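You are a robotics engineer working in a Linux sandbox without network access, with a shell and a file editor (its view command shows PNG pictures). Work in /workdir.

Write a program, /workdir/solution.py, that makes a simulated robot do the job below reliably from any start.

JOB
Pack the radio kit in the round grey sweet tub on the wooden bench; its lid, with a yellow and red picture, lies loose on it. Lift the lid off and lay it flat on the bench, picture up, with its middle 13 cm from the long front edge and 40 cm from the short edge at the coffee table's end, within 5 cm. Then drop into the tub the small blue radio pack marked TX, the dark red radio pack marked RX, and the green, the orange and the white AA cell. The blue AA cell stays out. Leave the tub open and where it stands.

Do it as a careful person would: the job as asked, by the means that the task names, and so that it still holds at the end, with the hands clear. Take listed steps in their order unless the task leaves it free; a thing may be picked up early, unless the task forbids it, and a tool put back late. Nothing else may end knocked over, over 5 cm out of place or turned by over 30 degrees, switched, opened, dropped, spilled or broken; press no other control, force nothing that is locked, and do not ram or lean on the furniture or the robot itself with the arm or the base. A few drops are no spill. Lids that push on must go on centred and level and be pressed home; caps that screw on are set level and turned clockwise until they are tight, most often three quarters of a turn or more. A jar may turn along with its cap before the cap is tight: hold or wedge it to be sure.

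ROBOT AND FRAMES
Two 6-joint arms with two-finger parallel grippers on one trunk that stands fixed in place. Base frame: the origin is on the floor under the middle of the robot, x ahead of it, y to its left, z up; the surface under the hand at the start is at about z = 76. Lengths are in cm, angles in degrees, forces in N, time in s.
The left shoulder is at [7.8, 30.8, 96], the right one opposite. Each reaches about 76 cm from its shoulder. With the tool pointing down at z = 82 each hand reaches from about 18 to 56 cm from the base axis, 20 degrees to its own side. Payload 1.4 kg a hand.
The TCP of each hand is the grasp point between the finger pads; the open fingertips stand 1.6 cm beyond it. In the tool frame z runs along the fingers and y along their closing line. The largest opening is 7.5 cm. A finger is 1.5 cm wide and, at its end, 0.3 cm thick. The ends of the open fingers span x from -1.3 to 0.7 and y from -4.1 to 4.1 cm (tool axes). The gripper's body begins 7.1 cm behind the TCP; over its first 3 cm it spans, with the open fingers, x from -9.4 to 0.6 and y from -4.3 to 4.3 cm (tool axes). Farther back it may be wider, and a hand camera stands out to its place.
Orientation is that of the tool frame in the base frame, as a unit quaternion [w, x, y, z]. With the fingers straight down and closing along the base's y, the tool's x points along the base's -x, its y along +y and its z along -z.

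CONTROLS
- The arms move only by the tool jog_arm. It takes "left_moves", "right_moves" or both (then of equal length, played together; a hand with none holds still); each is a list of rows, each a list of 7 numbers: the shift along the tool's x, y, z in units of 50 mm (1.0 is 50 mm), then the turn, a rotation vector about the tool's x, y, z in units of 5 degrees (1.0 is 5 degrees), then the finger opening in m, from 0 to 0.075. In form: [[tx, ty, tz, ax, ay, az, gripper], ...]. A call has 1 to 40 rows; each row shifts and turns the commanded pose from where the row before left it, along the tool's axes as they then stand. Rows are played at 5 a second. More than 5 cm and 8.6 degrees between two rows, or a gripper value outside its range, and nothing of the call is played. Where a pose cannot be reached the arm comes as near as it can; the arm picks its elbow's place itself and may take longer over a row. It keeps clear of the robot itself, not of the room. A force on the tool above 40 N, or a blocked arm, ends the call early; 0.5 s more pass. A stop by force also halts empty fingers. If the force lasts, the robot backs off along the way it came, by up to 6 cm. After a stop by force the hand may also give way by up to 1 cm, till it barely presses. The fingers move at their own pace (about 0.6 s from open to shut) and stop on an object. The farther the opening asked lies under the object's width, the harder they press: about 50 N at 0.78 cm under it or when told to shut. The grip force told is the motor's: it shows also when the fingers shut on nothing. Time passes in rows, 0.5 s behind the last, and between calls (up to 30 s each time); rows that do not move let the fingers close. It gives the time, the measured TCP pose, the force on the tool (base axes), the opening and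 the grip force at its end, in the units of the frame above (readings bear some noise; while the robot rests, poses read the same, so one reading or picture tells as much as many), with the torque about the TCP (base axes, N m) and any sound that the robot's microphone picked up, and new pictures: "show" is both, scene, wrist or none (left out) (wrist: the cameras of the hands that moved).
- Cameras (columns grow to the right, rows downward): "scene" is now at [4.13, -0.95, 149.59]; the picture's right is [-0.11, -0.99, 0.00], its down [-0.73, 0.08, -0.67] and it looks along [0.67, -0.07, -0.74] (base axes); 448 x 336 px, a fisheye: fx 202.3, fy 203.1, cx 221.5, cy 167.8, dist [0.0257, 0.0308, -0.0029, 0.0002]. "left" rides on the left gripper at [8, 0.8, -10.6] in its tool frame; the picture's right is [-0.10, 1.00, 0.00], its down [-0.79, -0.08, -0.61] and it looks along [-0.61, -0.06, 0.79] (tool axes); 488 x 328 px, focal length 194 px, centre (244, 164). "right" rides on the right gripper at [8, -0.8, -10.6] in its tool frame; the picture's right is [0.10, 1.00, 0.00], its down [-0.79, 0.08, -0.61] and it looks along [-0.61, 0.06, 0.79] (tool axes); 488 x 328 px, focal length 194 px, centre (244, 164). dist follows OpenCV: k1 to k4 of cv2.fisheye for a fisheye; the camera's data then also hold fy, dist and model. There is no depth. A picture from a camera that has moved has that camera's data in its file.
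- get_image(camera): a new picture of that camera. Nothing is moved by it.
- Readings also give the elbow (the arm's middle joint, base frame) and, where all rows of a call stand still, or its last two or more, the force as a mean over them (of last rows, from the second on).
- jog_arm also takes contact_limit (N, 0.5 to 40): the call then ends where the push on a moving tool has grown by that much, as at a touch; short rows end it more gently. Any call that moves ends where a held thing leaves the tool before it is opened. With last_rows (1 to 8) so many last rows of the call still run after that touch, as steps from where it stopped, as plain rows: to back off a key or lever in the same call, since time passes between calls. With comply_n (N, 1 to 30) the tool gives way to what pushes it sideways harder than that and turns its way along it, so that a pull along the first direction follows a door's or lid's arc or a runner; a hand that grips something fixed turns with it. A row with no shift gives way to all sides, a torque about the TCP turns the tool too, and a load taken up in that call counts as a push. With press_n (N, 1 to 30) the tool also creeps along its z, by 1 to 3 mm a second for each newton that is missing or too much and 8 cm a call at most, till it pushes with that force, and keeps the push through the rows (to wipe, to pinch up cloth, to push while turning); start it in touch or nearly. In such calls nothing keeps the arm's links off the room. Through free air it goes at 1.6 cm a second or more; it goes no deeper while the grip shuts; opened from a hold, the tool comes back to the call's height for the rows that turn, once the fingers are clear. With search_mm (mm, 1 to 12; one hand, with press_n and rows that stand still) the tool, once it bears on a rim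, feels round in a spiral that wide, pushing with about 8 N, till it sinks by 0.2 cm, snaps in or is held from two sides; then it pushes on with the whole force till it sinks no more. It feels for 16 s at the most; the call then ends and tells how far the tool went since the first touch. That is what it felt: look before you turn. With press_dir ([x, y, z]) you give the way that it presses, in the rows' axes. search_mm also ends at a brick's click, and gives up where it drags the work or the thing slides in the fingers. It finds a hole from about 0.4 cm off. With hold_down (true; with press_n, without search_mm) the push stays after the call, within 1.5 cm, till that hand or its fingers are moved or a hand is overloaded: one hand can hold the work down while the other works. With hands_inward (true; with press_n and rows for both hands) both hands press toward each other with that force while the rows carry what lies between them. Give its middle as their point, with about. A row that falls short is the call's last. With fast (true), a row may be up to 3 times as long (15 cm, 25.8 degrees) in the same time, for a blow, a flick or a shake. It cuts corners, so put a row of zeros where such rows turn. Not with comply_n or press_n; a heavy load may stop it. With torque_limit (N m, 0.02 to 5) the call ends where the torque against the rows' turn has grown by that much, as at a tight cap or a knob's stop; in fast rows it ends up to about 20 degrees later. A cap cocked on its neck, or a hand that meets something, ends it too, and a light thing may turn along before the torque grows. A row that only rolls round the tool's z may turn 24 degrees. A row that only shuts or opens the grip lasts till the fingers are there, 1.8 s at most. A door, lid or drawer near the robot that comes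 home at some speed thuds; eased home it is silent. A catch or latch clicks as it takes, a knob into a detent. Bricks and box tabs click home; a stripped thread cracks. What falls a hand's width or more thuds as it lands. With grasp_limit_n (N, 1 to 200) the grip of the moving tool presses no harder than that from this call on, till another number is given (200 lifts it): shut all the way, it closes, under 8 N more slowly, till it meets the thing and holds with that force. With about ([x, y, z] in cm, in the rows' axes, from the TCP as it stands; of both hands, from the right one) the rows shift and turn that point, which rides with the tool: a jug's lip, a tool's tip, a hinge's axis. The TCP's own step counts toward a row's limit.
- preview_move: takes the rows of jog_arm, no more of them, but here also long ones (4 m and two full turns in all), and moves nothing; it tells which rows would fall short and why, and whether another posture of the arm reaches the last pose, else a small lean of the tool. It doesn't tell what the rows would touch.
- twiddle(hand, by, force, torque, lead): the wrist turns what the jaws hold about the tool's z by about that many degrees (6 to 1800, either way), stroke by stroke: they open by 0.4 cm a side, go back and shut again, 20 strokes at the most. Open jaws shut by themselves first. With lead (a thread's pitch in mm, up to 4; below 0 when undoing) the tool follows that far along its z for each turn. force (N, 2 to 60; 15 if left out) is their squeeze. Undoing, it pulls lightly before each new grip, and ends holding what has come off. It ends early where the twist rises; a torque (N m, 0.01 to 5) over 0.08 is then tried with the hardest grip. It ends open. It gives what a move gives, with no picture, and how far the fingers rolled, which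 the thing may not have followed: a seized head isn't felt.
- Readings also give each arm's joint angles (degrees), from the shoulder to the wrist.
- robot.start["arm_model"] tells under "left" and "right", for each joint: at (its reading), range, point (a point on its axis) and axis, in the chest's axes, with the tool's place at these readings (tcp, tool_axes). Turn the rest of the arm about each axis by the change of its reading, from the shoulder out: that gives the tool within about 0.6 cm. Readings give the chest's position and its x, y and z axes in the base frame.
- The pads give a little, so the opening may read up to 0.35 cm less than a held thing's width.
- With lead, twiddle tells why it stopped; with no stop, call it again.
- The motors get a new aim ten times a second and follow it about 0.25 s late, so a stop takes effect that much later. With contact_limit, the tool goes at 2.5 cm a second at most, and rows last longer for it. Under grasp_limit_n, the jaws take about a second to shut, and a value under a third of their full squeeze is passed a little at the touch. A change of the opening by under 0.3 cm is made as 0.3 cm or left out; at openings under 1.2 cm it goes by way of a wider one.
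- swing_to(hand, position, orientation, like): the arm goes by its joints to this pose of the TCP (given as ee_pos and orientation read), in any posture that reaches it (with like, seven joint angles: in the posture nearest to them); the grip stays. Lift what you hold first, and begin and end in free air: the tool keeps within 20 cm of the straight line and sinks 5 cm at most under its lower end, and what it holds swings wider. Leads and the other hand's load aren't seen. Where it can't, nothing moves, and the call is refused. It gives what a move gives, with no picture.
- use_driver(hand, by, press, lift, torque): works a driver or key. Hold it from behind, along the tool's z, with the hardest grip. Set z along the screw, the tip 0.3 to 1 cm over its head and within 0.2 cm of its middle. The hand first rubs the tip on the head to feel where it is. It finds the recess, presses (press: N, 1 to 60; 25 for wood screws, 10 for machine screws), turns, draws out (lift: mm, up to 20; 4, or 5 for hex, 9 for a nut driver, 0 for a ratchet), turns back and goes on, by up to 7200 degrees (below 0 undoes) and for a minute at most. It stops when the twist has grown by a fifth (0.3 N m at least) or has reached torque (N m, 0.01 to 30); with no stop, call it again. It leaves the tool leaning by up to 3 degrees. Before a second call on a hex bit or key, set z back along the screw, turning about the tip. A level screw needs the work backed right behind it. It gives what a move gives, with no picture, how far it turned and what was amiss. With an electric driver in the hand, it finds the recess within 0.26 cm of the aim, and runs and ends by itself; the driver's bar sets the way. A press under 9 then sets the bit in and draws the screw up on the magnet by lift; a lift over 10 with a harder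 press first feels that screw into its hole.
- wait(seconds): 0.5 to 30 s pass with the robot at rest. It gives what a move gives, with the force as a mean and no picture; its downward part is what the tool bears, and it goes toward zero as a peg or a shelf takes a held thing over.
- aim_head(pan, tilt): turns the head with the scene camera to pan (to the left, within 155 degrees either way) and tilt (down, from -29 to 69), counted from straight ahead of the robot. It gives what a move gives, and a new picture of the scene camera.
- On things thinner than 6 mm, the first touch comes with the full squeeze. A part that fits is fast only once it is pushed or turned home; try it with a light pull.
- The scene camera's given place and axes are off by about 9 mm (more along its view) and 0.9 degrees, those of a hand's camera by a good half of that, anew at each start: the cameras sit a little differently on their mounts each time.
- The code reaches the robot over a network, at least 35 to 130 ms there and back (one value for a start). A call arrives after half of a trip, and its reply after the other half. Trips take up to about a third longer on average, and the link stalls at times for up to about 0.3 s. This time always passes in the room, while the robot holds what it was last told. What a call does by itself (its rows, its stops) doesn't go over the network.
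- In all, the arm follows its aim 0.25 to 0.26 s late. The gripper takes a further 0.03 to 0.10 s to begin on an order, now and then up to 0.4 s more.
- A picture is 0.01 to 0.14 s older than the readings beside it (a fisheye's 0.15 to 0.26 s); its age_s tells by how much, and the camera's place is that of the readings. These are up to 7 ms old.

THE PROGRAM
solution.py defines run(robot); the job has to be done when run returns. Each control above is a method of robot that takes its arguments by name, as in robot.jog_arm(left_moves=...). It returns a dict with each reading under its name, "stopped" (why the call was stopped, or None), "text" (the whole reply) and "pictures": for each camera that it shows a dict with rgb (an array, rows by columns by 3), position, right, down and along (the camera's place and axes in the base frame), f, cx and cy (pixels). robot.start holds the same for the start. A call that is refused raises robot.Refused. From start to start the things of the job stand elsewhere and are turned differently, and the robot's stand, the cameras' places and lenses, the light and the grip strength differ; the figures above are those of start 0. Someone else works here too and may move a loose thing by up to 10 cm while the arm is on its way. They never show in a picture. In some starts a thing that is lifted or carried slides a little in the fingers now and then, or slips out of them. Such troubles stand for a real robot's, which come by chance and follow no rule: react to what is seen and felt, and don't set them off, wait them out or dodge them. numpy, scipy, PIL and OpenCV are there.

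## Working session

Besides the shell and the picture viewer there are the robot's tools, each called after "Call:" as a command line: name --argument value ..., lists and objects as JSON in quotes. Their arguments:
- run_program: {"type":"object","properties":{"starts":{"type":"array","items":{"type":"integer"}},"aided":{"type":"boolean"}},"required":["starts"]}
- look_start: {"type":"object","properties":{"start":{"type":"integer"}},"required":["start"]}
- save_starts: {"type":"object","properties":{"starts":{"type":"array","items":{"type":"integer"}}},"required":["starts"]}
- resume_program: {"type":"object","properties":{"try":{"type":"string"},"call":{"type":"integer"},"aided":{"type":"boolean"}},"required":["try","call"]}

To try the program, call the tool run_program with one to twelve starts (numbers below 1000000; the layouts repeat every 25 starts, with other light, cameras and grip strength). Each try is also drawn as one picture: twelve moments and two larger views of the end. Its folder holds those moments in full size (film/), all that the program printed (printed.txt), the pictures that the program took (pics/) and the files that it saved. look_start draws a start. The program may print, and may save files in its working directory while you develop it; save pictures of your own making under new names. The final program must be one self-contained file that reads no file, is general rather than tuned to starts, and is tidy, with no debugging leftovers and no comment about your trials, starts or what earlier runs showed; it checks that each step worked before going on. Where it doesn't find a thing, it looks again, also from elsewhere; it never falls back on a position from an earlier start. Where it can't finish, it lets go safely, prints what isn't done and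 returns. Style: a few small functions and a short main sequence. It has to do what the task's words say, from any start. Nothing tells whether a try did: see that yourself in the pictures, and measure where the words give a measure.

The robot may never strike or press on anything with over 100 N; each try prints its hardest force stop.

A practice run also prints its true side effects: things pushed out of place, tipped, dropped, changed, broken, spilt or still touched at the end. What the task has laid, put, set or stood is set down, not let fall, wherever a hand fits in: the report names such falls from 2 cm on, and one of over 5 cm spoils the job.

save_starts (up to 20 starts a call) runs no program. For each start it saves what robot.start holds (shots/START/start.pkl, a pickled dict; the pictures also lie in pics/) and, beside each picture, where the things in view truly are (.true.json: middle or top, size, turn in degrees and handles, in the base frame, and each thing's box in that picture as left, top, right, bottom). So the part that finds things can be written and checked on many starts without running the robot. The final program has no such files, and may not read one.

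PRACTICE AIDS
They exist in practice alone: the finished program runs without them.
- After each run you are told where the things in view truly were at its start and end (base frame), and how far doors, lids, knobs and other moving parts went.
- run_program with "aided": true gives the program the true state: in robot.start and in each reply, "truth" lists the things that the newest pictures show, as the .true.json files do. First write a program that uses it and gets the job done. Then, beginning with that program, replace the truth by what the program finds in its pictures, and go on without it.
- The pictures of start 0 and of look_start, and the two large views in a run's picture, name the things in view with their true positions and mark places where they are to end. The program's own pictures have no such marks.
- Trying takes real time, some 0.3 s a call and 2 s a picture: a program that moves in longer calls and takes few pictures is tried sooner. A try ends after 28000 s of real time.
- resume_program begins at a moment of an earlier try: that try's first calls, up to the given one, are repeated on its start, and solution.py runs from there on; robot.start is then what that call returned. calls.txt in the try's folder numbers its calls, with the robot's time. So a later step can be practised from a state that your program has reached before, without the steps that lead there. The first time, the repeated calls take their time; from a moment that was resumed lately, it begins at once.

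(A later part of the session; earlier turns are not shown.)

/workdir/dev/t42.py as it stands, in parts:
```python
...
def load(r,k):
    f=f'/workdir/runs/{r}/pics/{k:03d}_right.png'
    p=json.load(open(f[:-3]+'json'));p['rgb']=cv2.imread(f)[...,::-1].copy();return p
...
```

View /tmp/m2.png

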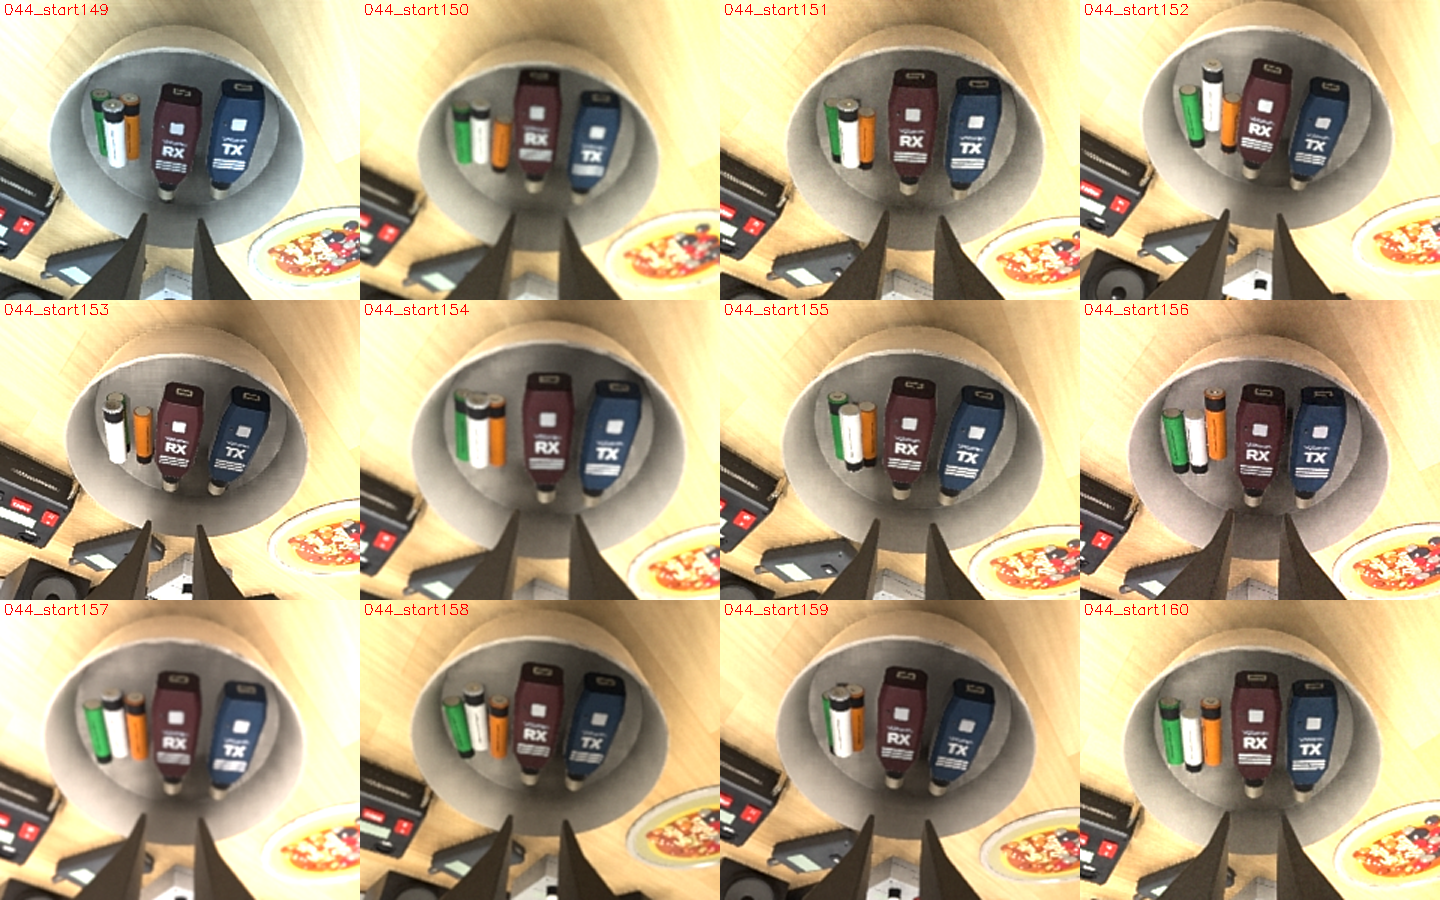

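```bash
cd /workdir/dev && cat strip.py last.py seq.py led.py; ls /workdir; ls /workdir/* | head -40
```

```text
import cv2,glob,sys,numpy as np
rows=[]
for a in sys.argv[1:]:
    r,lo,n=a.split(':');fs=[f for f in sorted(glob.glob(f'/workdir/runs/{r}/pics/*_right.png')) if int(f[-13:-10])>=int(lo)][:int(n)];ims=[]
    for f in fs:
        im=cv2.resize(cv2.imread(f)[:230,104:384],(168,138));cv2.putText(im,r[-3:]+' '+f[-13:-10],(3,12),0,.4,(0,0,255));ims.append(im)
    rows.append(np.hstack(ims+[ims[0]*0]*(9-len(ims))))
cv2.imwrite('/tmp/m1.png',np.vstack(rows))
# last.py NNN : the last hand-camera picture of each try (the look into the tub)
import sys,glob,cv2,numpy as np
ims=[]
for r in sys.argv[1:]:
  for d in sorted(glob.glob(f'/workdir/runs/{r}*')):
    f=sorted(glob.glob(d+'/pics/*_right.png'))[-1];im=cv2.imread(f)[:200,124:364];im=cv2.resize(np.clip(im*1.5,0,255).astype('u1'),None,fx=1.5,fy=1.5,interpolation=cv2.INTER_CUBIC)
    cv2.putText(im,d.split('/')[-1],(3,14),0,.5,(0,0,255));ims.append(im)
while len(ims)%4:ims.append(ims[0]*0)
cv2.imwrite('/tmp/m2.png',np.vstack([np.hstack(ims[k:k+4]) for k in range(0,len(ims),4)]))
# seq.py NNN : per try, the hand pictures as L(ookout) c(lose) T(ub) with the number of moves before each
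import sys,glob,json,re,numpy as np
for d in sorted(glob.glob(f'/workdir/runs/{sys.argv[1]}*')):
    calls=[l.split()[-1] for l in open(d+'/calls.txt') if l.strip() and l[0].isdigit()]
    fs=sorted(glob.glob(d+'/pics/*_right.json'))[1:];gaps=[];n=0;heads=0;lid=[]
    for c in calls:
        if c=='get_image':gaps.append(n);lid.append(heads<2);n=0
        elif c=='aim_head':heads+=1
        else:n+=1
    P=[(json.load(open(f)),g,f[-14:-11]) for f,g,l in zip(fs,gaps,lid) if not l];tub=np.array(P[0][0]['position']);out=''
    for p,g,k in P:
        q=np.array(p['position']);t='T' if np.linalg.norm(q-tub)<5.5 else 'L' if q[2]>102.5 else 'c'
        out+=(f' [{k}:{g}]L' if t=='L' and out[-1:]=='c' else ' L' if t=='L' else t)
    print(d[-8:],'heads',heads,out)
# led.py NNN... : small bright green-white glows near the middle of hand pictures
import sys,glob,cv2,numpy as np
ims=[]
def packish(w):
    b,g,r=np.log(w+4.).transpose(2,0,1);return (((r-2*g+b>.2)&(r-g>.15)&(g-b<.2))|(b-r>.3)).mean()>.06
for r in sys.argv[1:]:
  for d in sorted(glob.glob(f'/workdir/runs/{r}*')):
    hits=[]
    for f in sorted(glob.glob(d+'/pics/*_right.png'))[3:]:
        im=cv2.imread(f).astype(int)[20:190,170:330];b,g,rr=im[...,0],im[...,1],im[...,2]
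        m=((g>150)&(g-rr>18)&(g-b>8)).astype('u1');n,l,st,c=cv2.connectedComponentsWithStats(m)
        green=cv2.connectedComponentsWithStats(((g-rr>15)&(g-b>5)).astype('u1'))
        for k in range(1,n):
            x,y=c[k].astype(int);a=green[2][green[1][l==k][0],4]
            if 2<=st[k,4] and a<110 and packish(im[max(y-9,0):y+10,max(x-9,0):x+10]) and 25<x<135 and y<140:hits.append((f,x,y))
    if hits:
        print(d.split('/')[-1],len(hits),hits[0][0][-13:-10],hits[-1][0][-13:-10]);f,x,y=hits[len(hits)//2];im=cv2.imread(f)[20:190,170:330].copy();cv2.circle(im,(int(x),int(y)),12,(0,0,255));cv2.putText(im,d.split('/')[-1]+' %d'%len(hits),(2,12),0,.4,(0,0,255));ims.append(im)
if ims:
    while len(ims)%10:ims.append(ims[0]*0)
    cv2.imwrite('/tmp/m1.png',np.vstack([np.hstack(ims[k:k+10]) for k in range(0,len(ims),10)]))
cams.py
dev
pics
runs
shots
show_truth.py
solution.py
start0
/workdir/cams.py
/workdir/show_truth.py
/workdir/solution.py

/workdir/dev:
__pycache__
audit.py
drops.py
ed.py
fp.py
hard.pkl
inj.py
inj_item.py
inj_lid.py
inj_side.py
inj_wall.py
kin.py
last.py
last.sh
led.py
lib.py
look.py
mk.sh
mont.py
moved.py
nudge.py
p_head.py
p_see.py
packs.pkl
packviews.pkl
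pm2.py
pm3.py
pm4.py
pm5.py
pm6.py
prog.py
prog_v1.py
prog_v2.py
prog_v3.py
prog_v4.py
```

```bash
cd /workdir/dev && python seq.py 043; python strip.py 043_start147:120:9 044_start149:70:9 044_start150:122:9 044_start154:100:9 044_start156:160:9 044_start159:125:9 && cp /tmp/m1.png /tmp/repicks.png
python - <<'E'
import cv2,glob,json,numpy as np
rows=[]
for r in ['043_start145','044_start153']:
    fs=sorted(glob.glob(f'/workdir/runs/{r}/pics/*_right.json'))
    last=np.array(json.load(open(fs[-1]))['position'])
    T=[f for f in fs[1:] if np.linalg.norm(np.array(json.load(open(f))['position'])-last)<4][-5:]
    ims=[]
    for f in T:
        im=cv2.imread(f[:-5]+'.png')[:200,144:344];im=cv2.resize(np.clip(im*1.5,0,255).astype('u1'),None,fx=1.5,fy=1.5,interpolation=cv2.INTER_CUBIC)
        cv2.putText(im,r[-3:]+' '+f[-14:-11],(3,14),0,.5,(0,0,255));ims.append(im)
    while len(ims)<5: ims.append(ims[0]*0)
    rows.append(np.hstack(ims))
cv2.imwrite('/tmp/covered.png',np.vstack(rows))
E
ls /workdir/runs/044_start153
```

```text
start137 heads 3 T LcccTT L LcccTT LcccTT LcccTT LcccTT
start138 heads 3 T LcccTT LcccTT LcccTT LcccTT LcccTT
start139 heads 3 T LcccTT LcccTT LcccTT LcccTT LcccTT
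start140 heads 3 T LcccTT LcccTT LcccTT LcccTT LcccTT
start141 heads 3 T LcccTT LcccTT LcccTT LcccTT LcccTT
start142 heads 3 T LcccTT LcccTT LcccTT LcccTT LcccTT
start143 heads 3 T LcccTT LcccTT LcccTT LcccTT LcccTT
start144 heads 3 T LcccTT LcccTT Lcc [109:2]LcccTT L LcccTT LcccTT
start145 heads 3 T Lcc [052:2]L LcccTT LcccTT LcccTT LcccTT LcccTT
start146 heads 3 T LcccTT LcccTT Lcc [110:2]LcccTT L LcccTT LcccTT
start147 heads 3 TT LcccTT LcccTT Lccc [137:7]LcccTT LcccTT L LcccTT
start148 heads 3 T LcccTT LcccTT LcccTT LcccTT LcccTT
calls.txt
film
film.png
pics
printed.txt
solution.py
```

View /tmp/covered.png

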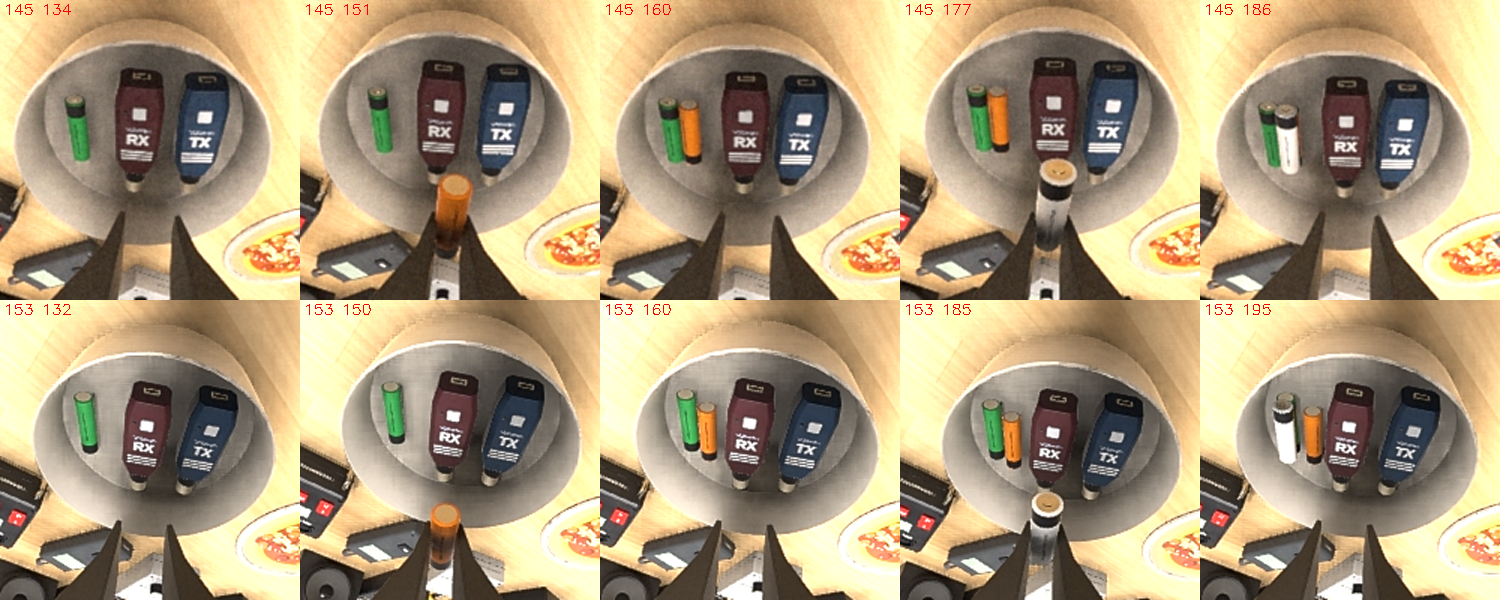

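View /tmp/repicks.png

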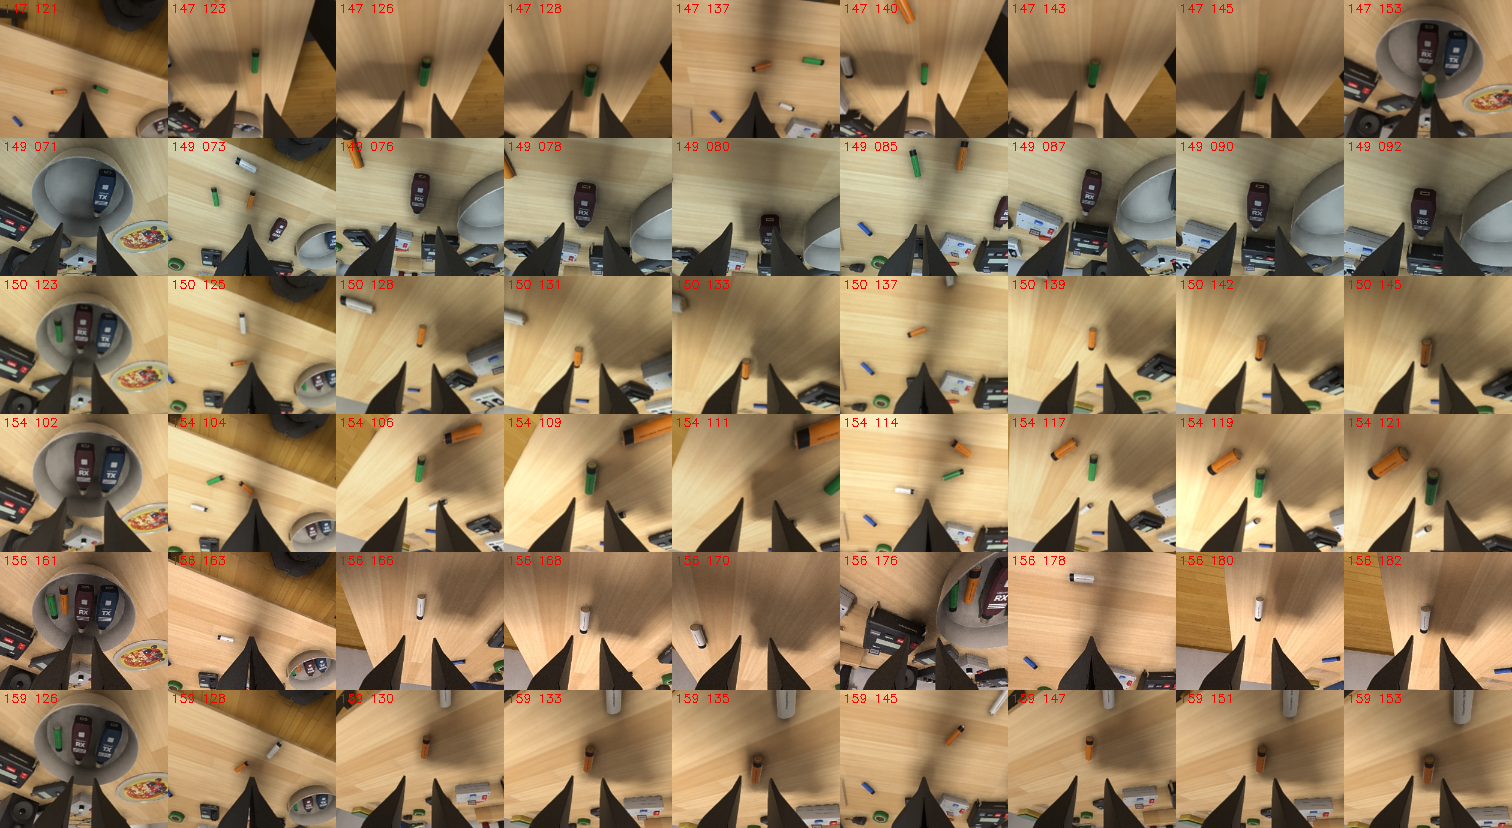

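```bash
cd /workdir && cat solution.py
```

```text
"""Pack the radio kit: lay the tub's lid aside, then put two radio packs and three cells in the tub.

Lengths are in cm and angles in degrees, in the robot's base frame.
"""
from collections import namedtuple

import cv2
import numpy as np
from scipy.optimize import least_squares
from scipy.spatial.transform import Rotation
from scipy.stats import siegelslopes

UP = np.array([0.0, 0.0, 1.0])
BENCH_Z, CARRY_Z = 76.0, 88.0
FRONT_FACE = 1.1  # so much the bench's front face adds to its top in the head camera's view
RIM_Z, RIM_RADIUS = 81.0, 8.6
LID_THICKNESS, PICTURE_RADIUS = 0.5, 7.85
PACK_LENGTH = 9.4
LID_FROM_FRONT, LID_FROM_END, LID_TOLERANCE = 13.0, 40.0, 5.0
LID_BEARING = 45.0  # the hand comes at the lid's overhanging edge this way

SHOULDERS = {"left": np.array([6.0, 30.0, 96.0]), "right": np.array([6.0, -30.0, 96.0])}
SHOULDER_OFFSET, ARM_LENGTH, WRIST_LENGTH, WRIST_BEND = 2.0, 51.6, 7.4, 97.0
WRIST_IN_TOOL = np.array([-4.35, 0.0, -16.7])
LIGHT_PRESS, TOUCH, GRIP = 4, 16, 25  # N
PARKING = {"left": ((14, 56, 100), 60), "right": ((30, -50, 98), -20)}
OPEN_TIPS = np.array([[0.5, -3.9, 1.6], [0.5, 3.9, 1.6]])
HEAD_AIMS = [(15, 58), (25, 52), (5, 50)]
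TUB_LOOKS = [(4, 89), (3, 90), (0, 93), (7, 92), (2, 96)]  # how far short of the tub's middle, and how high
LOOKOUTS = [(33, -24, 97), (44, -30, 94), (42, -12, 94), (32, -44, 95), (30, -6, 94), (38, 8, 95)]

# length: of the coloured part. berth: where it is let go, to the left of and short of the tub's middle, and how high.
Item = namedtuple("Item", "name colour is_pack length width height opening berth")
ITEMS = [
    Item("TX pack", "blue", True, 7.3, 3.3, 2.7, 5.0, (3.5, 0.5, 78.3)),
    Item("RX pack", "red", True, 7.3, 3.3, 2.7, 5.0, (-0.7, 0.5, 78.3)),
    Item("green cell", "green", False, 4.4, 1.4, 1.4, 3.4, (-5.3, 0.5, 78.3)),
    Item("orange cell", "orange", False, 4.4, 1.4, 1.4, 3.4, (-3.9, 0.5, 78.9)),
    Item("white cell", "grey", False, 4.4, 1.4, 1.4, 3.4, (-4.6, 0.5, 79.7)),
]

# The map onto which pictures are laid as if seen from above.
GRID = 0.15
MAP = np.array([15.0, -75.0]) + GRID * np.indices((400, 1080)).transpose(1, 2, 0)


class Trouble(Exception):
    """The job cannot go on."""


# ---------------------------------------------------------------- geometry

def unit(bearing):
    return np.array([np.cos(np.radians(bearing)), np.sin(np.radians(bearing)), 0.0])


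def bearing_of(vector):
    return np.degrees(np.arctan2(vector[1], vector[0]))


def apart(a, b):
    """Level distance between two points."""
    return np.hypot(a[0] - b[0], a[1] - b[1])


def at(point, z):
    return np.array([point[0], point[1], z])


def aligned(line, bearing):
    """The direction along this line that is nearest to the bearing."""
    return bearing + (line - bearing + 90) % 180 - 90


def turn(axis, angle):
    return Rotation.from_rotvec(np.radians(angle) * np.asarray(axis, float)).as_matrix()


def downward(yaw, lean=0.0):
    """Tool axes with the fingers down, leaning forward along the yaw and closing across it."""
    return turn(UP, yaw) @ turn([0, 1, 0], 180 - lean)


def sideways(pitch):
    """Tool axes for the lid: one finger above the other, pointing down by the pitch."""
    along = turn(unit(LID_BEARING + 90), pitch) @ unit(LID_BEARING)
    across = unit(LID_BEARING - 90)
    return np.c_[across, np.cross(along, across), along]


# ---------------------------------------------------------------- seeing

class View:
    """A picture with its camera, sorted into colours that are judged against the bench's wood."""

    def __init__(self, picture):
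        self.position = np.array(picture["position"])
        self.axes = np.array([picture[key] for key in ("right", "down", "along")])
        self.focal = np.array([picture["f"], picture.get("fy", picture["f"])])
        self.middle = np.array([picture["cx"], picture["cy"]])
        self.fisheye = picture.get("dist")
        rgb = cv2.GaussianBlur(picture["rgb"].astype("f4"), (0, 0), 0.7) + 4
        red, yellow = np.log(rgb[..., 0] / rgb[..., 1]), np.log(rgb[..., 1] / rgb[..., 2])
        light = rgb.max(axis=2)
        wood = (light > 100) & (light < 252) & (red > 0.03) & (red < 0.4) & (yellow > 0.18) & (yellow < 0.55)
        if wood.sum() > 500:
            red, yellow = red - np.median(red[wood]) + 0.17, yellow - np.median(yellow[wood]) + 0.32
        self.light = light = light / np.median(light[wood] if wood.any() else light)
        brown = (red > -0.05) & (red < 0.36) & (yellow > 0.19) & (yellow - red < 0.33)
        self.masks = {
            "wood": brown & (light > 0.3),
            "bare": brown & (light > np.where(yellow > 0.25, 0.14, 0.3)),  # wood, also in deep shade
            "floor": (red > 0) & (yellow - red > 0.2) & (yellow > 0.45) & (light > 0.14),
            "grey": (abs(red) < 0.18) & (abs(yellow - 0.02) < 0.17) & (light > 0.3),
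            "blue": (red + yellow < np.where(light < 0.35, -0.08, -0.2)) & (yellow < 0),
            "red": (red - yellow > 0.17) & (red > 0.15) & (yellow < 0.3) & (light < 0.75),
            "green": (red < -0.15) & (yellow > 0.15),
            "orange": (red > 0.25) & (red + yellow > 0.88) & (yellow > red),
            "warm": ((yellow > 0.17) | (red > 0.25)) & (light > 0.45),
            "gaudy": ((yellow - red > 0.35) | (red > 0.33)) & (light > 0.55),
        }
        self.masks["tinted"] = self.masks["blue"] | self.masks["red"]

    def pixels(self, points):
        local = (points - self.position) @ self.axes.T
        if self.fisheye is None:
            scale = 1 / np.maximum(local[..., 2], 1e-3)
        else:
            radius = np.hypot(local[..., 0], local[..., 1]) + 1e-9
            angle = np.arctan2(radius, local[..., 2])
            scale = angle * np.polyval([*self.fisheye[::-1], 1], angle ** 2) / radius
        return self.middle + self.focal * local[..., :2] * scale[..., None]

    def rays(self, pixels):
        """Unit sight lines through pixels of a hand camera."""
        rays = np.c_[(pixels - self.middle) / self.focal, np.ones(len(pixels))] @ self.axes
        return rays / np.linalg.norm(rays, axis=1, keepdims=True)

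    def sample(self, image, points):
        """The image's values at a grid of points."""
        return cv2.remap(image.astype("f4"), self.pixels(points).astype("f4"), None, cv2.INTER_LINEAR)

    def from_above(self, z, image):
        """The image laid onto the map at height z."""
        return self.sample(image, np.dstack([MAP, np.full(MAP.shape[:2], z)]))

    def areas(self, z, *colours):
        """Where these colours lie on the map at height z."""
        layers = self.from_above(z, np.dstack([self.masks[colour] for colour in colours]))
        return np.moveaxis(np.atleast_3d(layers) > 0.5, -1, 0).astype("u1", order="C")


class Bench:
    """The bench's front corner at the coffee table's end, and the directions of its edges."""

    def __init__(self, corner, slope):
        self.corner = corner
        self.axes = np.array([[1.0, -slope], [-slope, -1.0]]) / np.hypot(1, slope)
        self.lid_goal = at(corner + np.array([LID_FROM_FRONT, LID_FROM_END]) @ self.axes, BENCH_Z)

    def holds(self, points, margin=0.0):
        """Whether points lie over the free front strip of the bench."""
        depth, along = np.moveaxis((points[..., :2] - self.corner) @ self.axes.T, -1, 0)
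        return (depth > -margin) & (depth < 32 + margin) & (along > -margin) & (along < 120 + margin)


def disc(radius):
    size = 2 * round(radius / GRID) + 1
    return cv2.getStructuringElement(cv2.MORPH_ELLIPSE, (size, size))


def opened(mask, radius):
    """The mask without its parts that are narrower than a disc of that radius."""
    return cv2.morphologyEx(mask, cv2.MORPH_OPEN, disc(radius))


def closed(mask, radius):
    """The mask with its gaps filled that are narrower than a disc of that radius."""
    return cv2.morphologyEx(mask, cv2.MORPH_CLOSE, disc(radius))


def outlines(mask):
    return cv2.findContours(mask.astype("u1"), cv2.RETR_EXTERNAL, cv2.CHAIN_APPROX_NONE)[0]


def find_bench(view):
    """The bench, from the head camera. The coffee table is at its left end."""
    wood, = view.areas(BENCH_Z, "wood")
    found = outlines(opened(wood, 2.0))
    if not found:
        return None
    top = cv2.fillPoly(np.zeros(wood.shape, "u1"), [max(found, key=cv2.contourArea)], 1)
    xs, ys = MAP[:, 0, 0], MAP[0, :, 1]
    columns = top.sum(axis=0) * GRID > 15
    if columns.sum() * GRID < 70:
        return None
    slope, front = siegelslopes(xs[top.argmax(axis=0)][columns][::5] + FRONT_FACE, ys[columns][::5])
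    depth = xs - front - slope * ys[columns].max()
    rows = (depth > 4) & (depth < 22)
    if not rows.any() or abs(slope) > 0.2:
        return None
    end = np.median(ys[::-1][top[rows, ::-1].argmax(axis=1)] + slope * depth[rows])
    return Bench(np.array([front + slope * end, end]), slope) if end < ys[-1] - 3 else None


def find_rings(view, region, z, rings, least):
    """The place in that region of the map that best fits rings of (colour, inner radius, outer radius, weight)."""
    score = 0
    for colour, inner, outer, weight in rings:
        reach = np.arange(-round(outer / GRID), round(outer / GRID) + 1) * GRID
        radius = np.hypot(*np.meshgrid(reach, reach))
        ring = ((radius >= inner) & (radius <= outer)).astype("f4")
        score += weight * cv2.filter2D(view.from_above(z, view.masks[colour]), -1, ring / ring.sum())
    best = np.unravel_index((score * region).argmax(), score.shape)
    return at(MAP[best], z) if score[best] > least else None


def find_lid(view, bench, z):
    """A gaudy picture within a grey ring, from the head camera."""
    rings = [("gaudy", 0, 6, 1), ("gaudy", 8, 11, -1), ("grey", 8.1, 9.3, 0.5), ("grey", 6, 7.5, -0.5)]
    return find_rings(view, bench.holds(MAP), z, rings, 0.45)


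def find_tub(view, near):
    """The open tub near that place: a grey wall with wood around it and none inside."""
    rings = [("wood", 0, RIM_RADIUS - 0.5, -1), ("grey", RIM_RADIUS - 2, RIM_RADIUS, 1),
             ("wood", RIM_RADIUS, RIM_RADIUS + 1.5, 1)]
    return find_rings(view, np.linalg.norm(MAP - near[:2], axis=2) < 14, RIM_Z, rings, 0.8)


def circle_mask(view, middle, radius):
    """The pixels within a level circle."""
    ring = view.pixels(np.array([middle + radius * unit(angle) for angle in range(0, 360, 10)]))
    return cv2.fillConvexPoly(np.zeros(view.light.shape, "u1"), cv2.convexHull(ring.clip(-2000, 2000).astype("i4")), 1)


def fit_circle(view, edge, guess, radius, tcp):
    """Middle of a level circle near the guess through a hand camera's edge pixels. The hand's tilt is fitted along."""
    if len(edge) < 40:
        return None
    rays = np.array([view.rays(edge + step) for step in ((0, 0), (1, 0), (0, 1))])

    def misfit(change):
        tilt = turn([*change[3:], 0], 1)
        sights, eye = rays @ tilt.T, tcp + tilt @ (view.position - tcp) - guess - change[:3]
        spokes = eye[2] * sights[..., :2] - sights[..., 2:] * eye[:2]
        off = np.linalg.norm(spokes, axis=2) + radius * sights[..., 2]
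        return off[0] / (np.hypot(*(off[1:] - off[0])) + 1e-9), spokes[0]

    def cost(change, slack):
        off = misfit(change)[0]
        return np.r_[np.sign(off) * np.sqrt(np.log1p((off / slack) ** 2) * 100 / len(off)), change / [5, 5, 1, 4, 4]]

    change = np.zeros(5)
    for slack in (12, 4, 1.5):
        change = least_squares(cost, change, args=(slack,)).x
    off, spokes = misfit(change)
    close = abs(off) < 2
    sectors = len(set(bearing_of(spokes[close].T) // 10))
    good = sectors >= 20 and close.sum() > (off > 2).sum() and abs(change[2]) < 4 and np.hypot(*change[3:]) < 12
    return guess + change[:3] if good else None


def fit_lid(view, guess, tcp):
    """The middle of the lid's top from a hand camera, by the outline of its picture."""
    near = cv2.dilate(circle_mask(view, guess, PICTURE_RADIUS + 6), np.ones((31, 31), "u1"))
    patches = cv2.morphologyEx(near & view.masks["warm"], cv2.MORPH_OPEN, np.ones((3, 3), "u1"))
    labels = cv2.connectedComponents(patches)[1]
    votes = labels[view.masks["gaudy"] & (labels > 0)]
    if not len(votes):
        return None
    edge = outlines(labels == np.bincount(votes).argmax())[0][::2, 0]
    uncut = cv2.erode(near, np.ones((7, 7), "u1"), borderValue=0)[edge[:, 1], edge[:, 0]] > 0
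    return fit_circle(view, edge[uncut], guess, PICTURE_RADIUS, tcp)


def fit_rim(view, near, tcp):
    """The middle of the tub's rim from a hand camera, by where its grey inside meets the wood."""
    guess = find_tub(view, near)
    if guess is None:
        return None
    grey, wood = (cv2.morphologyEx(view.masks[colour].astype("u1"), cv2.MORPH_OPEN, np.ones((3, 3), "u1"))
                  for colour in ("grey", "wood"))
    border = (grey > cv2.erode(grey, None)) & (cv2.dilate(wood, np.ones((7, 7), "u1")) > 0)
    band = circle_mask(view, guess, RIM_RADIUS + 3) > circle_mask(view, guess, RIM_RADIUS - 2.5)
    return fit_circle(view, np.argwhere(border & band)[::2, ::-1], guess, RIM_RADIUS, tcp)


def part_of_tub(view, point, tub):
    """Whether what shows at this point lies within the tub's wall or is seen through its opening."""
    sight = point - view.position
    at_rim = view.position + sight * (tub[2] - view.position[2]) / sight[2]
    return apart(point, tub) < RIM_RADIUS - 1.6 or apart(at_rim, tub) < RIM_RADIUS + 1.4


def find_item(view, item, tub):
    """Patches that look like the item lying on the wood, as (middle, bearing of its length), the best first."""
    z = BENCH_Z + item.height / 2
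    patch, grey, wood, bare = view.areas(z, item.colour, "grey", "wood", "bare")
    tinted, = view.areas(z, "tinted")
    light = view.from_above(z, view.light)
    off_rim = np.linalg.norm(MAP - tub[:2], axis=2) - RIM_RADIUS
    wall = np.zeros_like(grey)
    if item.colour == "grey":  # its dimmer mirror image belongs to the tub's wall
        wall |= grey & (light < 0.66 * cv2.dilate(light * grey, disc(2.5))) & (off_rim < 4)
    wall |= cv2.dilate(opened(grey & ~wall, 1.8), disc(GRID)) & (off_rim < 8)
    patch = opened(patch & ~wall, GRID)
    if item.is_pack:  # its lettering belongs to it, its narrow plug does not
        patch = opened(closed(patch | (cv2.dilate(patch, disc(0.6)) & grey & ~wall), 1.0), 0.9)
    found = []
    for outline in outlines(closed(patch, 0.45)):
        if not 0.3 < cv2.contourArea(outline) * GRID ** 2 / (item.length * item.width) < 3:
            continue
        body = cv2.fillConvexPoly(np.zeros_like(patch), cv2.convexHull(outline), 1)
        inside, around = body > 0, cv2.dilate(body, disc(1.3)) > cv2.dilate(body, disc(0.3))
        middle, on_wood = at(MAP[inside].mean(axis=0), z), (bare | wall)[around].mean()
        spread, directions = np.linalg.eigh(np.cov(MAP[inside].T))
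        width, length = np.sqrt(13 * spread)
        misfit = np.hypot(np.log(length / item.length), np.log(width / item.width))
        shaped = misfit < (0.45 if item.is_pack else 0.7) and length > 1.6 * width
< truncated lines 321-405 >
...s)
            self.read(reply)
            if reply["stopped"] and "left the tool" not in reply["stopped"]:
                return False
            cut_short = reply["stopped"] or any("out of reach" in key for key in reply)
            if not cut_short and (within is None or np.linalg.norm(self.tcp - tcp) < within):
                return True
        return np.linalg.norm(self.tcp - tcp) < 2 * (within or 0.5)

    def press(self, seconds):
        """Creep along the fingers till they bear lightly on something."""
        rows = [[0] * 6 + [self.opening / 100]] * (5 * seconds)
        self.read(self.robot.jog_arm(**{self.side + "_moves": rows}, press_n=LIGHT_PRESS))

    def bearing(self, point):
        return bearing_of(point - SHOULDERS[self.side])

    def reaches(self, tcp, axes):
        """Whether the arm is long enough for this pose and its wrist bends far enough."""
        wrist = tcp + axes @ WRIST_IN_TOOL - SHOULDERS[self.side]
        outward = unit(bearing_of(wrist))
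        dip = np.arctan2(-axes[2, 2], axes[:, 2] @ outward)
        x, z = wrist @ outward - SHOULDER_OFFSET - WRIST_LENGTH * np.cos(dip), wrist[2] + WRIST_LENGTH * np.sin(dip)
        stretch = np.hypot(x, z) / ARM_LENGTH
        return stretch < 0.975 and np.degrees(np.arctan2(z, x) - np.arccos(stretch) + dip) < WRIST_BEND

    def overhand(self, point, yaw, gap=0.0, lean=20.0):
        """Tool axes for coming at the point from that gap above it.

        The lean keeps the fingers' slanted backs off the tub's rim. It is less near the trunk,
        and the hand leans outward too where it would not reach otherwise.
        """
        lean = min(lean, max(3 * (apart(point, SHOULDERS[self.side]) - 24), 6))
        for outward in range(0, 36, 2):
            axes = turn(unit(self.bearing(point) + 90), -outward) @ downward(yaw, lean)
            if self.reaches(point, axes) and self.reaches(point - gap * axes[:, 2], axes):
                break
        return axes

    def rise(self, ahead=0.0):
        """Up to the carrying height and that far ahead, but inward as far as the arm needs."""
        if self.tcp[2] < CARRY_Z - 1.5:
            top = at(self.tcp + ahead * unit(0), CARRY_Z)
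            ways = [top - inward * unit(self.bearing(top)) for inward in range(15)]
            self.move(next((way for way in ways if self.reaches(way, self.axes)), top), step=2, within=1.2)

    def set_down(self, tcp, axes):
        """Lower the held thing till it is there or touches something, and let it go."""
        self.move(at(tcp, RIM_Z + 1), axes, step=0.6)
        self.move(tcp, axes, step=0.6, contact_limit=TOUCH)
        self.move(opening=min(self.width + 1.1, 7.5))

    def park(self):
        self.rise()
        place, yaw = PARKING[self.side]
        self.move(place, downward(yaw))

    def holds(self, *widths):
        """Whether the shut fingers have stopped on something of about these widths."""
        return self.opening == 0 and max(min(widths) - 0.6, 0.15) < self.width < max(widths) + 0.6

    def picture(self):
        return self.robot.get_image(camera=self.side)["pictures"][self.side]

    def look(self):
        return View({**self.picture(), "position": self.tcp + self.axes @ self.lens})


def calibrate(hand):
    """Find the hand camera's true place. Of several pictures the brightest pixels leave only the fingers dark."""
    light = hand.robot.start["pictures"][hand.side]["rgb"].max(axis=2)
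    for shift in ((0, 0, 0), (-2, 10, -4), (4, 20, -6)):
        place, yaw = PARKING[hand.side]
        hand.move(np.add(place, shift), downward(yaw), opening=7.5)
        picture = hand.picture()
        light = np.maximum(light, picture["rgb"].max(axis=2))
        hand.lens = find_lens(picture, light.astype("f4"), hand.tcp, hand.axes)
        if hand.lens is not None:
            return
    hand.lens = (picture["position"] - hand.tcp) @ hand.axes


# ---------------------------------------------------------------- the lid

def overview(robot, home=None):
    """The bench, the lid and the tub as the head camera sees them.

    home is where the lid first lay. The tub is None while the lid lies on it.
    """
    for pan, tilt in HEAD_AIMS:
        view = View(robot.aim_head(pan=pan, tilt=tilt)["pictures"]["scene"])
        bench = find_bench(view)
        lid = None if bench is None else find_lid(view, bench, RIM_Z + LID_THICKNESS)
        if lid is None:
            continue
        if home is None or apart(lid, home) < RIM_RADIUS:
            return bench, lid, None
        lid, tub = find_lid(view, bench, BENCH_Z + LID_THICKNESS), find_tub(view, home)
        if lid is not None:
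            return bench, lid, home if tub is None else tub
    raise Trouble("the bench and the lid are not in view")


def sight_lid(hand, guess):
    """The middle of the lid's top, as the hand finds it from just before the pinch."""
    way, lid = unit(LID_BEARING), None
    hand.move(guess - 14 * way + 13 * UP, sideways(50), opening=4)
    for height, pitch in ((10, 38), (7, 30), (8, 34)):
        hand.move(guess - 13.5 * way + height * UP, sideways(pitch), step=2)
        seen = fit_lid(hand.look(), at(guess, RIM_Z + LID_THICKNESS), hand.tcp)
        if seen is not None:
            if lid is not None and apart(seen, lid) < 1.5:
                return seen
            guess = lid = seen
    return lid


def lift_lid(hand, lid):
    """Slip one finger under the overhang, tip the lid up to the fingers' slope, pinch it and lift it off."""
    way = unit(LID_BEARING)
    for back, height, pitch, opening, step, within in (
            (12.5, 1.2, 28, 4.0, 1.5, 0.4), (9.5, 0.0, 28, 4.0, 1.0, 0.3), (7.8, -0.2, 28, 4.0, 1.0, 0.3),
            (7.7, 1.4, 25, 2.1, 0.5, 0.4), (7.4, 3.2, 21, 1.5, 0.5, 0.4), (7.0, 4.8, 18, 1.5, 0.5, 0.4),
            (7.0, 7.0, 18, 0.0, 0.8, None)):
        if not hand.move(lid - back * way + height * UP, sideways(pitch), opening, step, within):
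            hand.move(lid - 12.5 * way + UP, sideways(28), opening=4, step=0.6)
            return False
    hand.move(lid - 7.1 * way + 10 * UP, sideways(18), step=1, within=1.0)
    return hand.holds(LID_THICKNESS)


def lay_lid(hand, goal):
    """Set the held lid's far edge on the bench, lower its near edge on one finger and draw the finger out."""
    way, axes = unit(LID_BEARING), sideways(42)
    hand.move(goal - 7.1 * way + 15 * UP, sideways(22), step=2)
    hand.move(goal - 7.1 * way + 10.5 * UP, sideways(24), step=1, within=0.6)
    if not hand.holds(LID_THICKNESS):
        return
    hand.move(goal - 7.1 * way + 7.0 * UP, sideways(24), step=0.7)
    hand.move(opening=2.5)
    low = goal - 7.7 * way + 0.6 * UP - axes @ [0, 1.75, 1.6]
    hand.move(low, axes, opening=3.5, step=0.7)
    hand.move(low - 4 * way + 0.3 * UP, axes, step=0.7, within=0.8)


def withdraw(hand):
    """From the sideways pose back to parking."""
    hand.move(at(hand.tcp, 93), sideways(42))
    hand.move((34, -10, 97), downward(20, 20))
    hand.park()


def slide_lid(hand, lid, goal):
    """Press lightly on the lid's middle and slide it to the goal."""
    above = at(lid, RIM_Z + 3.5)
    axes = hand.overhand(above, hand.bearing(lid), lean=0)
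    hand.move(above + 7 * UP, hand.overhand(above + 7 * UP, hand.bearing(lid), lean=0), opening=2)
    if hand.move(above, axes, step=2, within=0.8):
        hand.press(seconds=5)
        hand.move(hand.tcp + at(goal - lid, 0), axes, step=0.6, press_n=LIGHT_PRESS)
    hand.park()


def set_lid_aside(robot, left, right, home=None):
    """Bring the lid to its place, off the tub or from where it has got to. Gives the last overview."""
    bench, lid, tub = overview(robot, home)
    home = lid if home is None else home
    for _ in range(6):
        if tub is None:
            seen = sight_lid(right, lid)
            if seen is not None and lift_lid(right, seen):
                lay_lid(right, at(seen + bench.lid_goal - lid, BENCH_Z + 0.7 * (seen[2] - lid[2])))
            withdraw(right)
        elif apart(lid, bench.lid_goal) > LID_TOLERANCE / 2:
            slide_lid(left, lid, bench.lid_goal)
        else:
            break
        bench, lid, tub = overview(robot, home)
    if tub is None or apart(lid, bench.lid_goal) > LID_TOLERANCE:
        raise Trouble("the lid does not get to its place")
    return bench, lid, tub


# ---------------------------------------------------------------- the kit

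class Tub:
    """The open tub, as the hand finds it from where it lets things go."""

    def __init__(self, hand, guess):
        self.hand, self.middle, self.yaw = hand, guess, hand.bearing(guess)
        hand.move(opening=0)
        self.look()

    def look(self):
        """Look in from above and find the rim anew. Gives the view."""
        hand = self.hand
        for short, z in TUB_LOOKS:
            place = at(self.middle - short * unit(self.yaw), z)
            hand.move(place, hand.overhand(place, self.yaw), step=2.5)
            view = hand.look()
            seen = fit_rim(view, self.middle, hand.tcp)
            if seen is not None:
                shift, self.middle = apart(seen, self.middle), seen
                if shift < 3:
                    return view
        raise Trouble("the hand camera does not find the tub")

    def contains(self, item):
        return shows_in_tub(self.look(), item, self.middle)

    def clearance(self, point, opening):
        """The shift that keeps open fingers above this point outside the rim."""
        lack = RIM_RADIUS + opening / 2 + 1.7 - apart(point, self.middle)
        return np.clip(lack, 0, 3) * unit(bearing_of(point - self.middle))


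def close_in(hand, item, tub, middle, yaw):
    """Come down on the item, looking at each step. Gives its place, or None if it is not where it was."""
    gaps = [12.0, 7.5, 4.8] if item.is_pack else [12.0, 7.0, 4.0]
    for gap in gaps + gaps[-1:] * 2:
        axes = hand.overhand(middle, yaw, gap)
        hover = middle - gap * axes[:, 2] + tub.clearance(middle, item.opening)
        if not hand.move(hover, axes, item.opening, step=gap / 4, within=gap / 12):
            return None
        view = hand.look()
        seen = [place for place in find_item(view, item, tub.middle) if apart(place[0], middle) < 0.8 * gap - 1.5]
        if not seen:
            return None
        off, (middle, line) = apart(seen[0][0], middle), seen[0]
        turned, yaw = aligned(line, yaw) - yaw, aligned(line, yaw)
        if gap == gaps[-1] and off < 0.6 and abs(turned) < 8:
            break
    return pack_middle(view, middle, yaw) if item.is_pack else middle, yaw


def locate(hand, item, tub, bench, lookout):
    """Look for the item from the lookout and close in on it. Gives its place, or None."""
    hand.rise()
    hand.move(lookout, hand.overhand(np.array(lookout), hand.bearing(lookout), lean=0), opening=0)
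    places = [(middle, line) for middle, line in find_item(hand.look(), item, tub.middle)
              if bench.holds(middle, margin=5) and apart(middle, bench.lid_goal) > 12]
    for middle, line in places[:2]:
        place = close_in(hand, item, tub, middle, aligned(line, hand.bearing(middle)))
        if place is not None:
            return place
        hand.rise()
    return None


def grasp(hand, item, tub, middle, yaw, deeper):
    """Take the item: a pack at its middle, clear of its power button, a cell with the fingertips at the bench."""
    axes = hand.overhand(middle, yaw, gap=4.5)

    def place(opening, height):
        lowest = min((axes @ [x, y * opening / 2, 1.6])[2] for x in (-0.7, 0.7) for y in (-1, 1))
        return middle + axes[:, 2] * (BENCH_Z + height - lowest - middle[2]) / axes[2, 2]

    aside = tub.clearance(middle, item.opening)
    if aside.any():  # come in from the side, below the rim
        hover = place(item.opening, (item.height + RIM_Z - BENCH_Z) / 2)
        hand.move(hover + aside, axes, step=0.6, within=0.4)
        hand.move(hover, axes, step=0.4, within=0.4)
    if item.is_pack:
        reached = hand.move(place(item.opening, 0.7 - deeper), axes, step=0.6, within=0.5)
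    else:
        reached = (hand.move(place(item.opening, 0.5), axes, step=0.6, within=0.4)
                   and hand.move(place(2.2, -0.35 - deeper), axes, opening=2.2, step=0.4))
    if reached:
        hand.move(opening=0, grasp_limit_n=GRIP)
    if not hand.holds(item.width, item.height):
        hand.move(opening=item.opening)
    elif middle[0] < tub.middle[0] - 5 and abs(middle[1] - tub.middle[1]) > RIM_RADIUS + 5:
        hand.move(hand.tcp + 2.5 * UP, step=1)  # leave the bench's edge while the item is still low
        hand.rise(ahead=tub.middle[0] - 3 - middle[0])
    hand.rise()
    return hand.holds(item.width, item.height)


def put_in(hand, item, tub):
    """Lower the held item to its berth in the tub and let it go, unless it is lost on the way."""
    tub.look()
    left, short, z = item.berth
    berth = at(tub.middle + left * unit(tub.yaw + 90) - short * unit(tub.yaw), z)
    axes = hand.overhand(at(berth, 85), tub.yaw)
    tcp = berth - axes[:, 2] * (1.2 if item.is_pack else 0.7)
    hand.move(at(tcp, 85), axes, step=1.5, within=0.4)
    if hand.holds(item.width, item.height):
        hand.set_down(tcp, axes)
    hand.rise()


def pack(hand, item, tub, bench):
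    """Get one item into the tub, trying again if it is moved, missed or lost."""
    misses = unseen = 0
    for lookout in LOOKOUTS * 3:
        place = locate(hand, item, tub, bench, lookout)
        unseen = unseen + 1 if place is None else 0
        if unseen > len(LOOKOUTS):
            break
        if place is None:
            continue
        if not grasp(hand, item, tub, *place, deeper=0.3 * min(misses, 2)):
            misses += 1
            continue
        put_in(hand, item, tub)
        if tub.contains(item):
            return True
    return tub.contains(item)


# ---------------------------------------------------------------- the job

def let_go(hand):
    """Lower what the hand may still hold before opening, then park."""
    if hand.opening == 0 and hand.width > 0.15:
        hand.set_down(at(hand.tcp, BENCH_Z + 3), hand.axes)
    hand.park()


def run(robot):
    left, right = Hand(robot, "left"), Hand(robot, "right")
    todo = ["lid", *(item.name for item in ITEMS), "last check of the lid"]
    try:
        left.park()
        calibrate(right)
        bench, lid, tub = set_lid_aside(robot, left, right)
        todo.remove("lid")
        tub = Tub(right, tub)
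        for item in ITEMS * 2:
            if item.name in todo and pack(right, item, tub, bench):
                todo.remove(item.name)
        right.park()
        set_lid_aside(robot, left, right, home=tub.middle)
        todo.remove("last check of the lid")
    except (Trouble, robot.Refused) as trouble:
        print("Stopped:", trouble)
        let_go(right)
        let_go(left)
    print("Not done: " + ", ".join(todo) if todo else "The kit is packed and the lid lies at its place.")
```

```bash
cd /workdir/runs && sed -n 160,184p 044_start156/calls.txt; for k in 163 166 168 170 176 178; do python -c "
import json;d=json.load(open('044_start156/pics/${k}_right.json'));print($k,d['position'],d['along'])"; done; cat 044_start156/printed.txt; echo; sed -n 125,140p 043_start147/calls.txt; echo; sed -n 133,148p 044_start159/calls.txt
python - <<'E'
import cv2,numpy as np
ims=[cv2.imread(f'/workdir/runs/044_start156/pics/{k}_right.png') for k in (168,170,176,178)]
cv2.imwrite('/tmp/m3.png',cv2.resize(np.vstack([np.hstack(ims[:2]),np.hstack(ims[2:])]),None,fx=1.5,fy=1.5))
E
```

```text
160 225.7 s jog_arm
161 229.9 s jog_arm
162 230.0 s get_image
163 231.9 s jog_arm
164 232.9 s jog_arm
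165 234.6 s jog_arm
166 235.9 s jog_arm
167 237.1 s jog_arm
168 238.7 s jog_arm
169 240.0 s jog_arm
170 240.1 s get_image
171 244.9 s jog_arm
172 246.0 s aim_head
163 [25.37, -26.53, 107.71] [0.5945, 0.1985, -0.7792]
166 [45.21, -13.04, 95.6] [0.1123, -0.8375, -0.5348]
168 [45.37, -14.16, 91.01] [0.1391, -0.8327, -0.5361]
170 [45.1, -15.64, 88.01] [0.1442, -0.8317, -0.5362]
176 [43.59, -9.66, 92.94] [0.7539, 0.507, -0.4177]
178 [36.06, -30.67, 104.15] [0.5936, 0.0655, -0.8022]
The kit is packed and the lid lies at its place.

125 180.2 s jog_arm
126 183.2 s jog_arm
127 183.3 s get_image
128 185.4 s jog_arm
129 186.4 s jog_arm
130 188.2 s jog_arm
131 190.4 s jog_arm
132 191.6 s jog_arm
133 193.4 s jog_arm
134 194.4 s jog_arm
135 195.8 s jog_arm
136 195.8 s get_image
137 199.4 s jog_arm
138 199.5 s get_image
139 202.4 s jog_arm
140 202.4 s get_image

133 186.2 s jog_arm
134 187.9 s jog_arm
135 190.9 s jog_arm
136 190.9 s get_image
137 192.9 s jog_arm
138 194.9 s jog_arm
139 197.0 s jog_arm
140 197.9 s jog_arm
141 199.7 s jog_arm
142 200.6 s jog_arm
143 201.8 s jog_arm
144 201.8 s get_image
145 204.8 s jog_arm
146 204.8 s get_image
147 206.7 s jog_arm
148 206.8 s get_image
```

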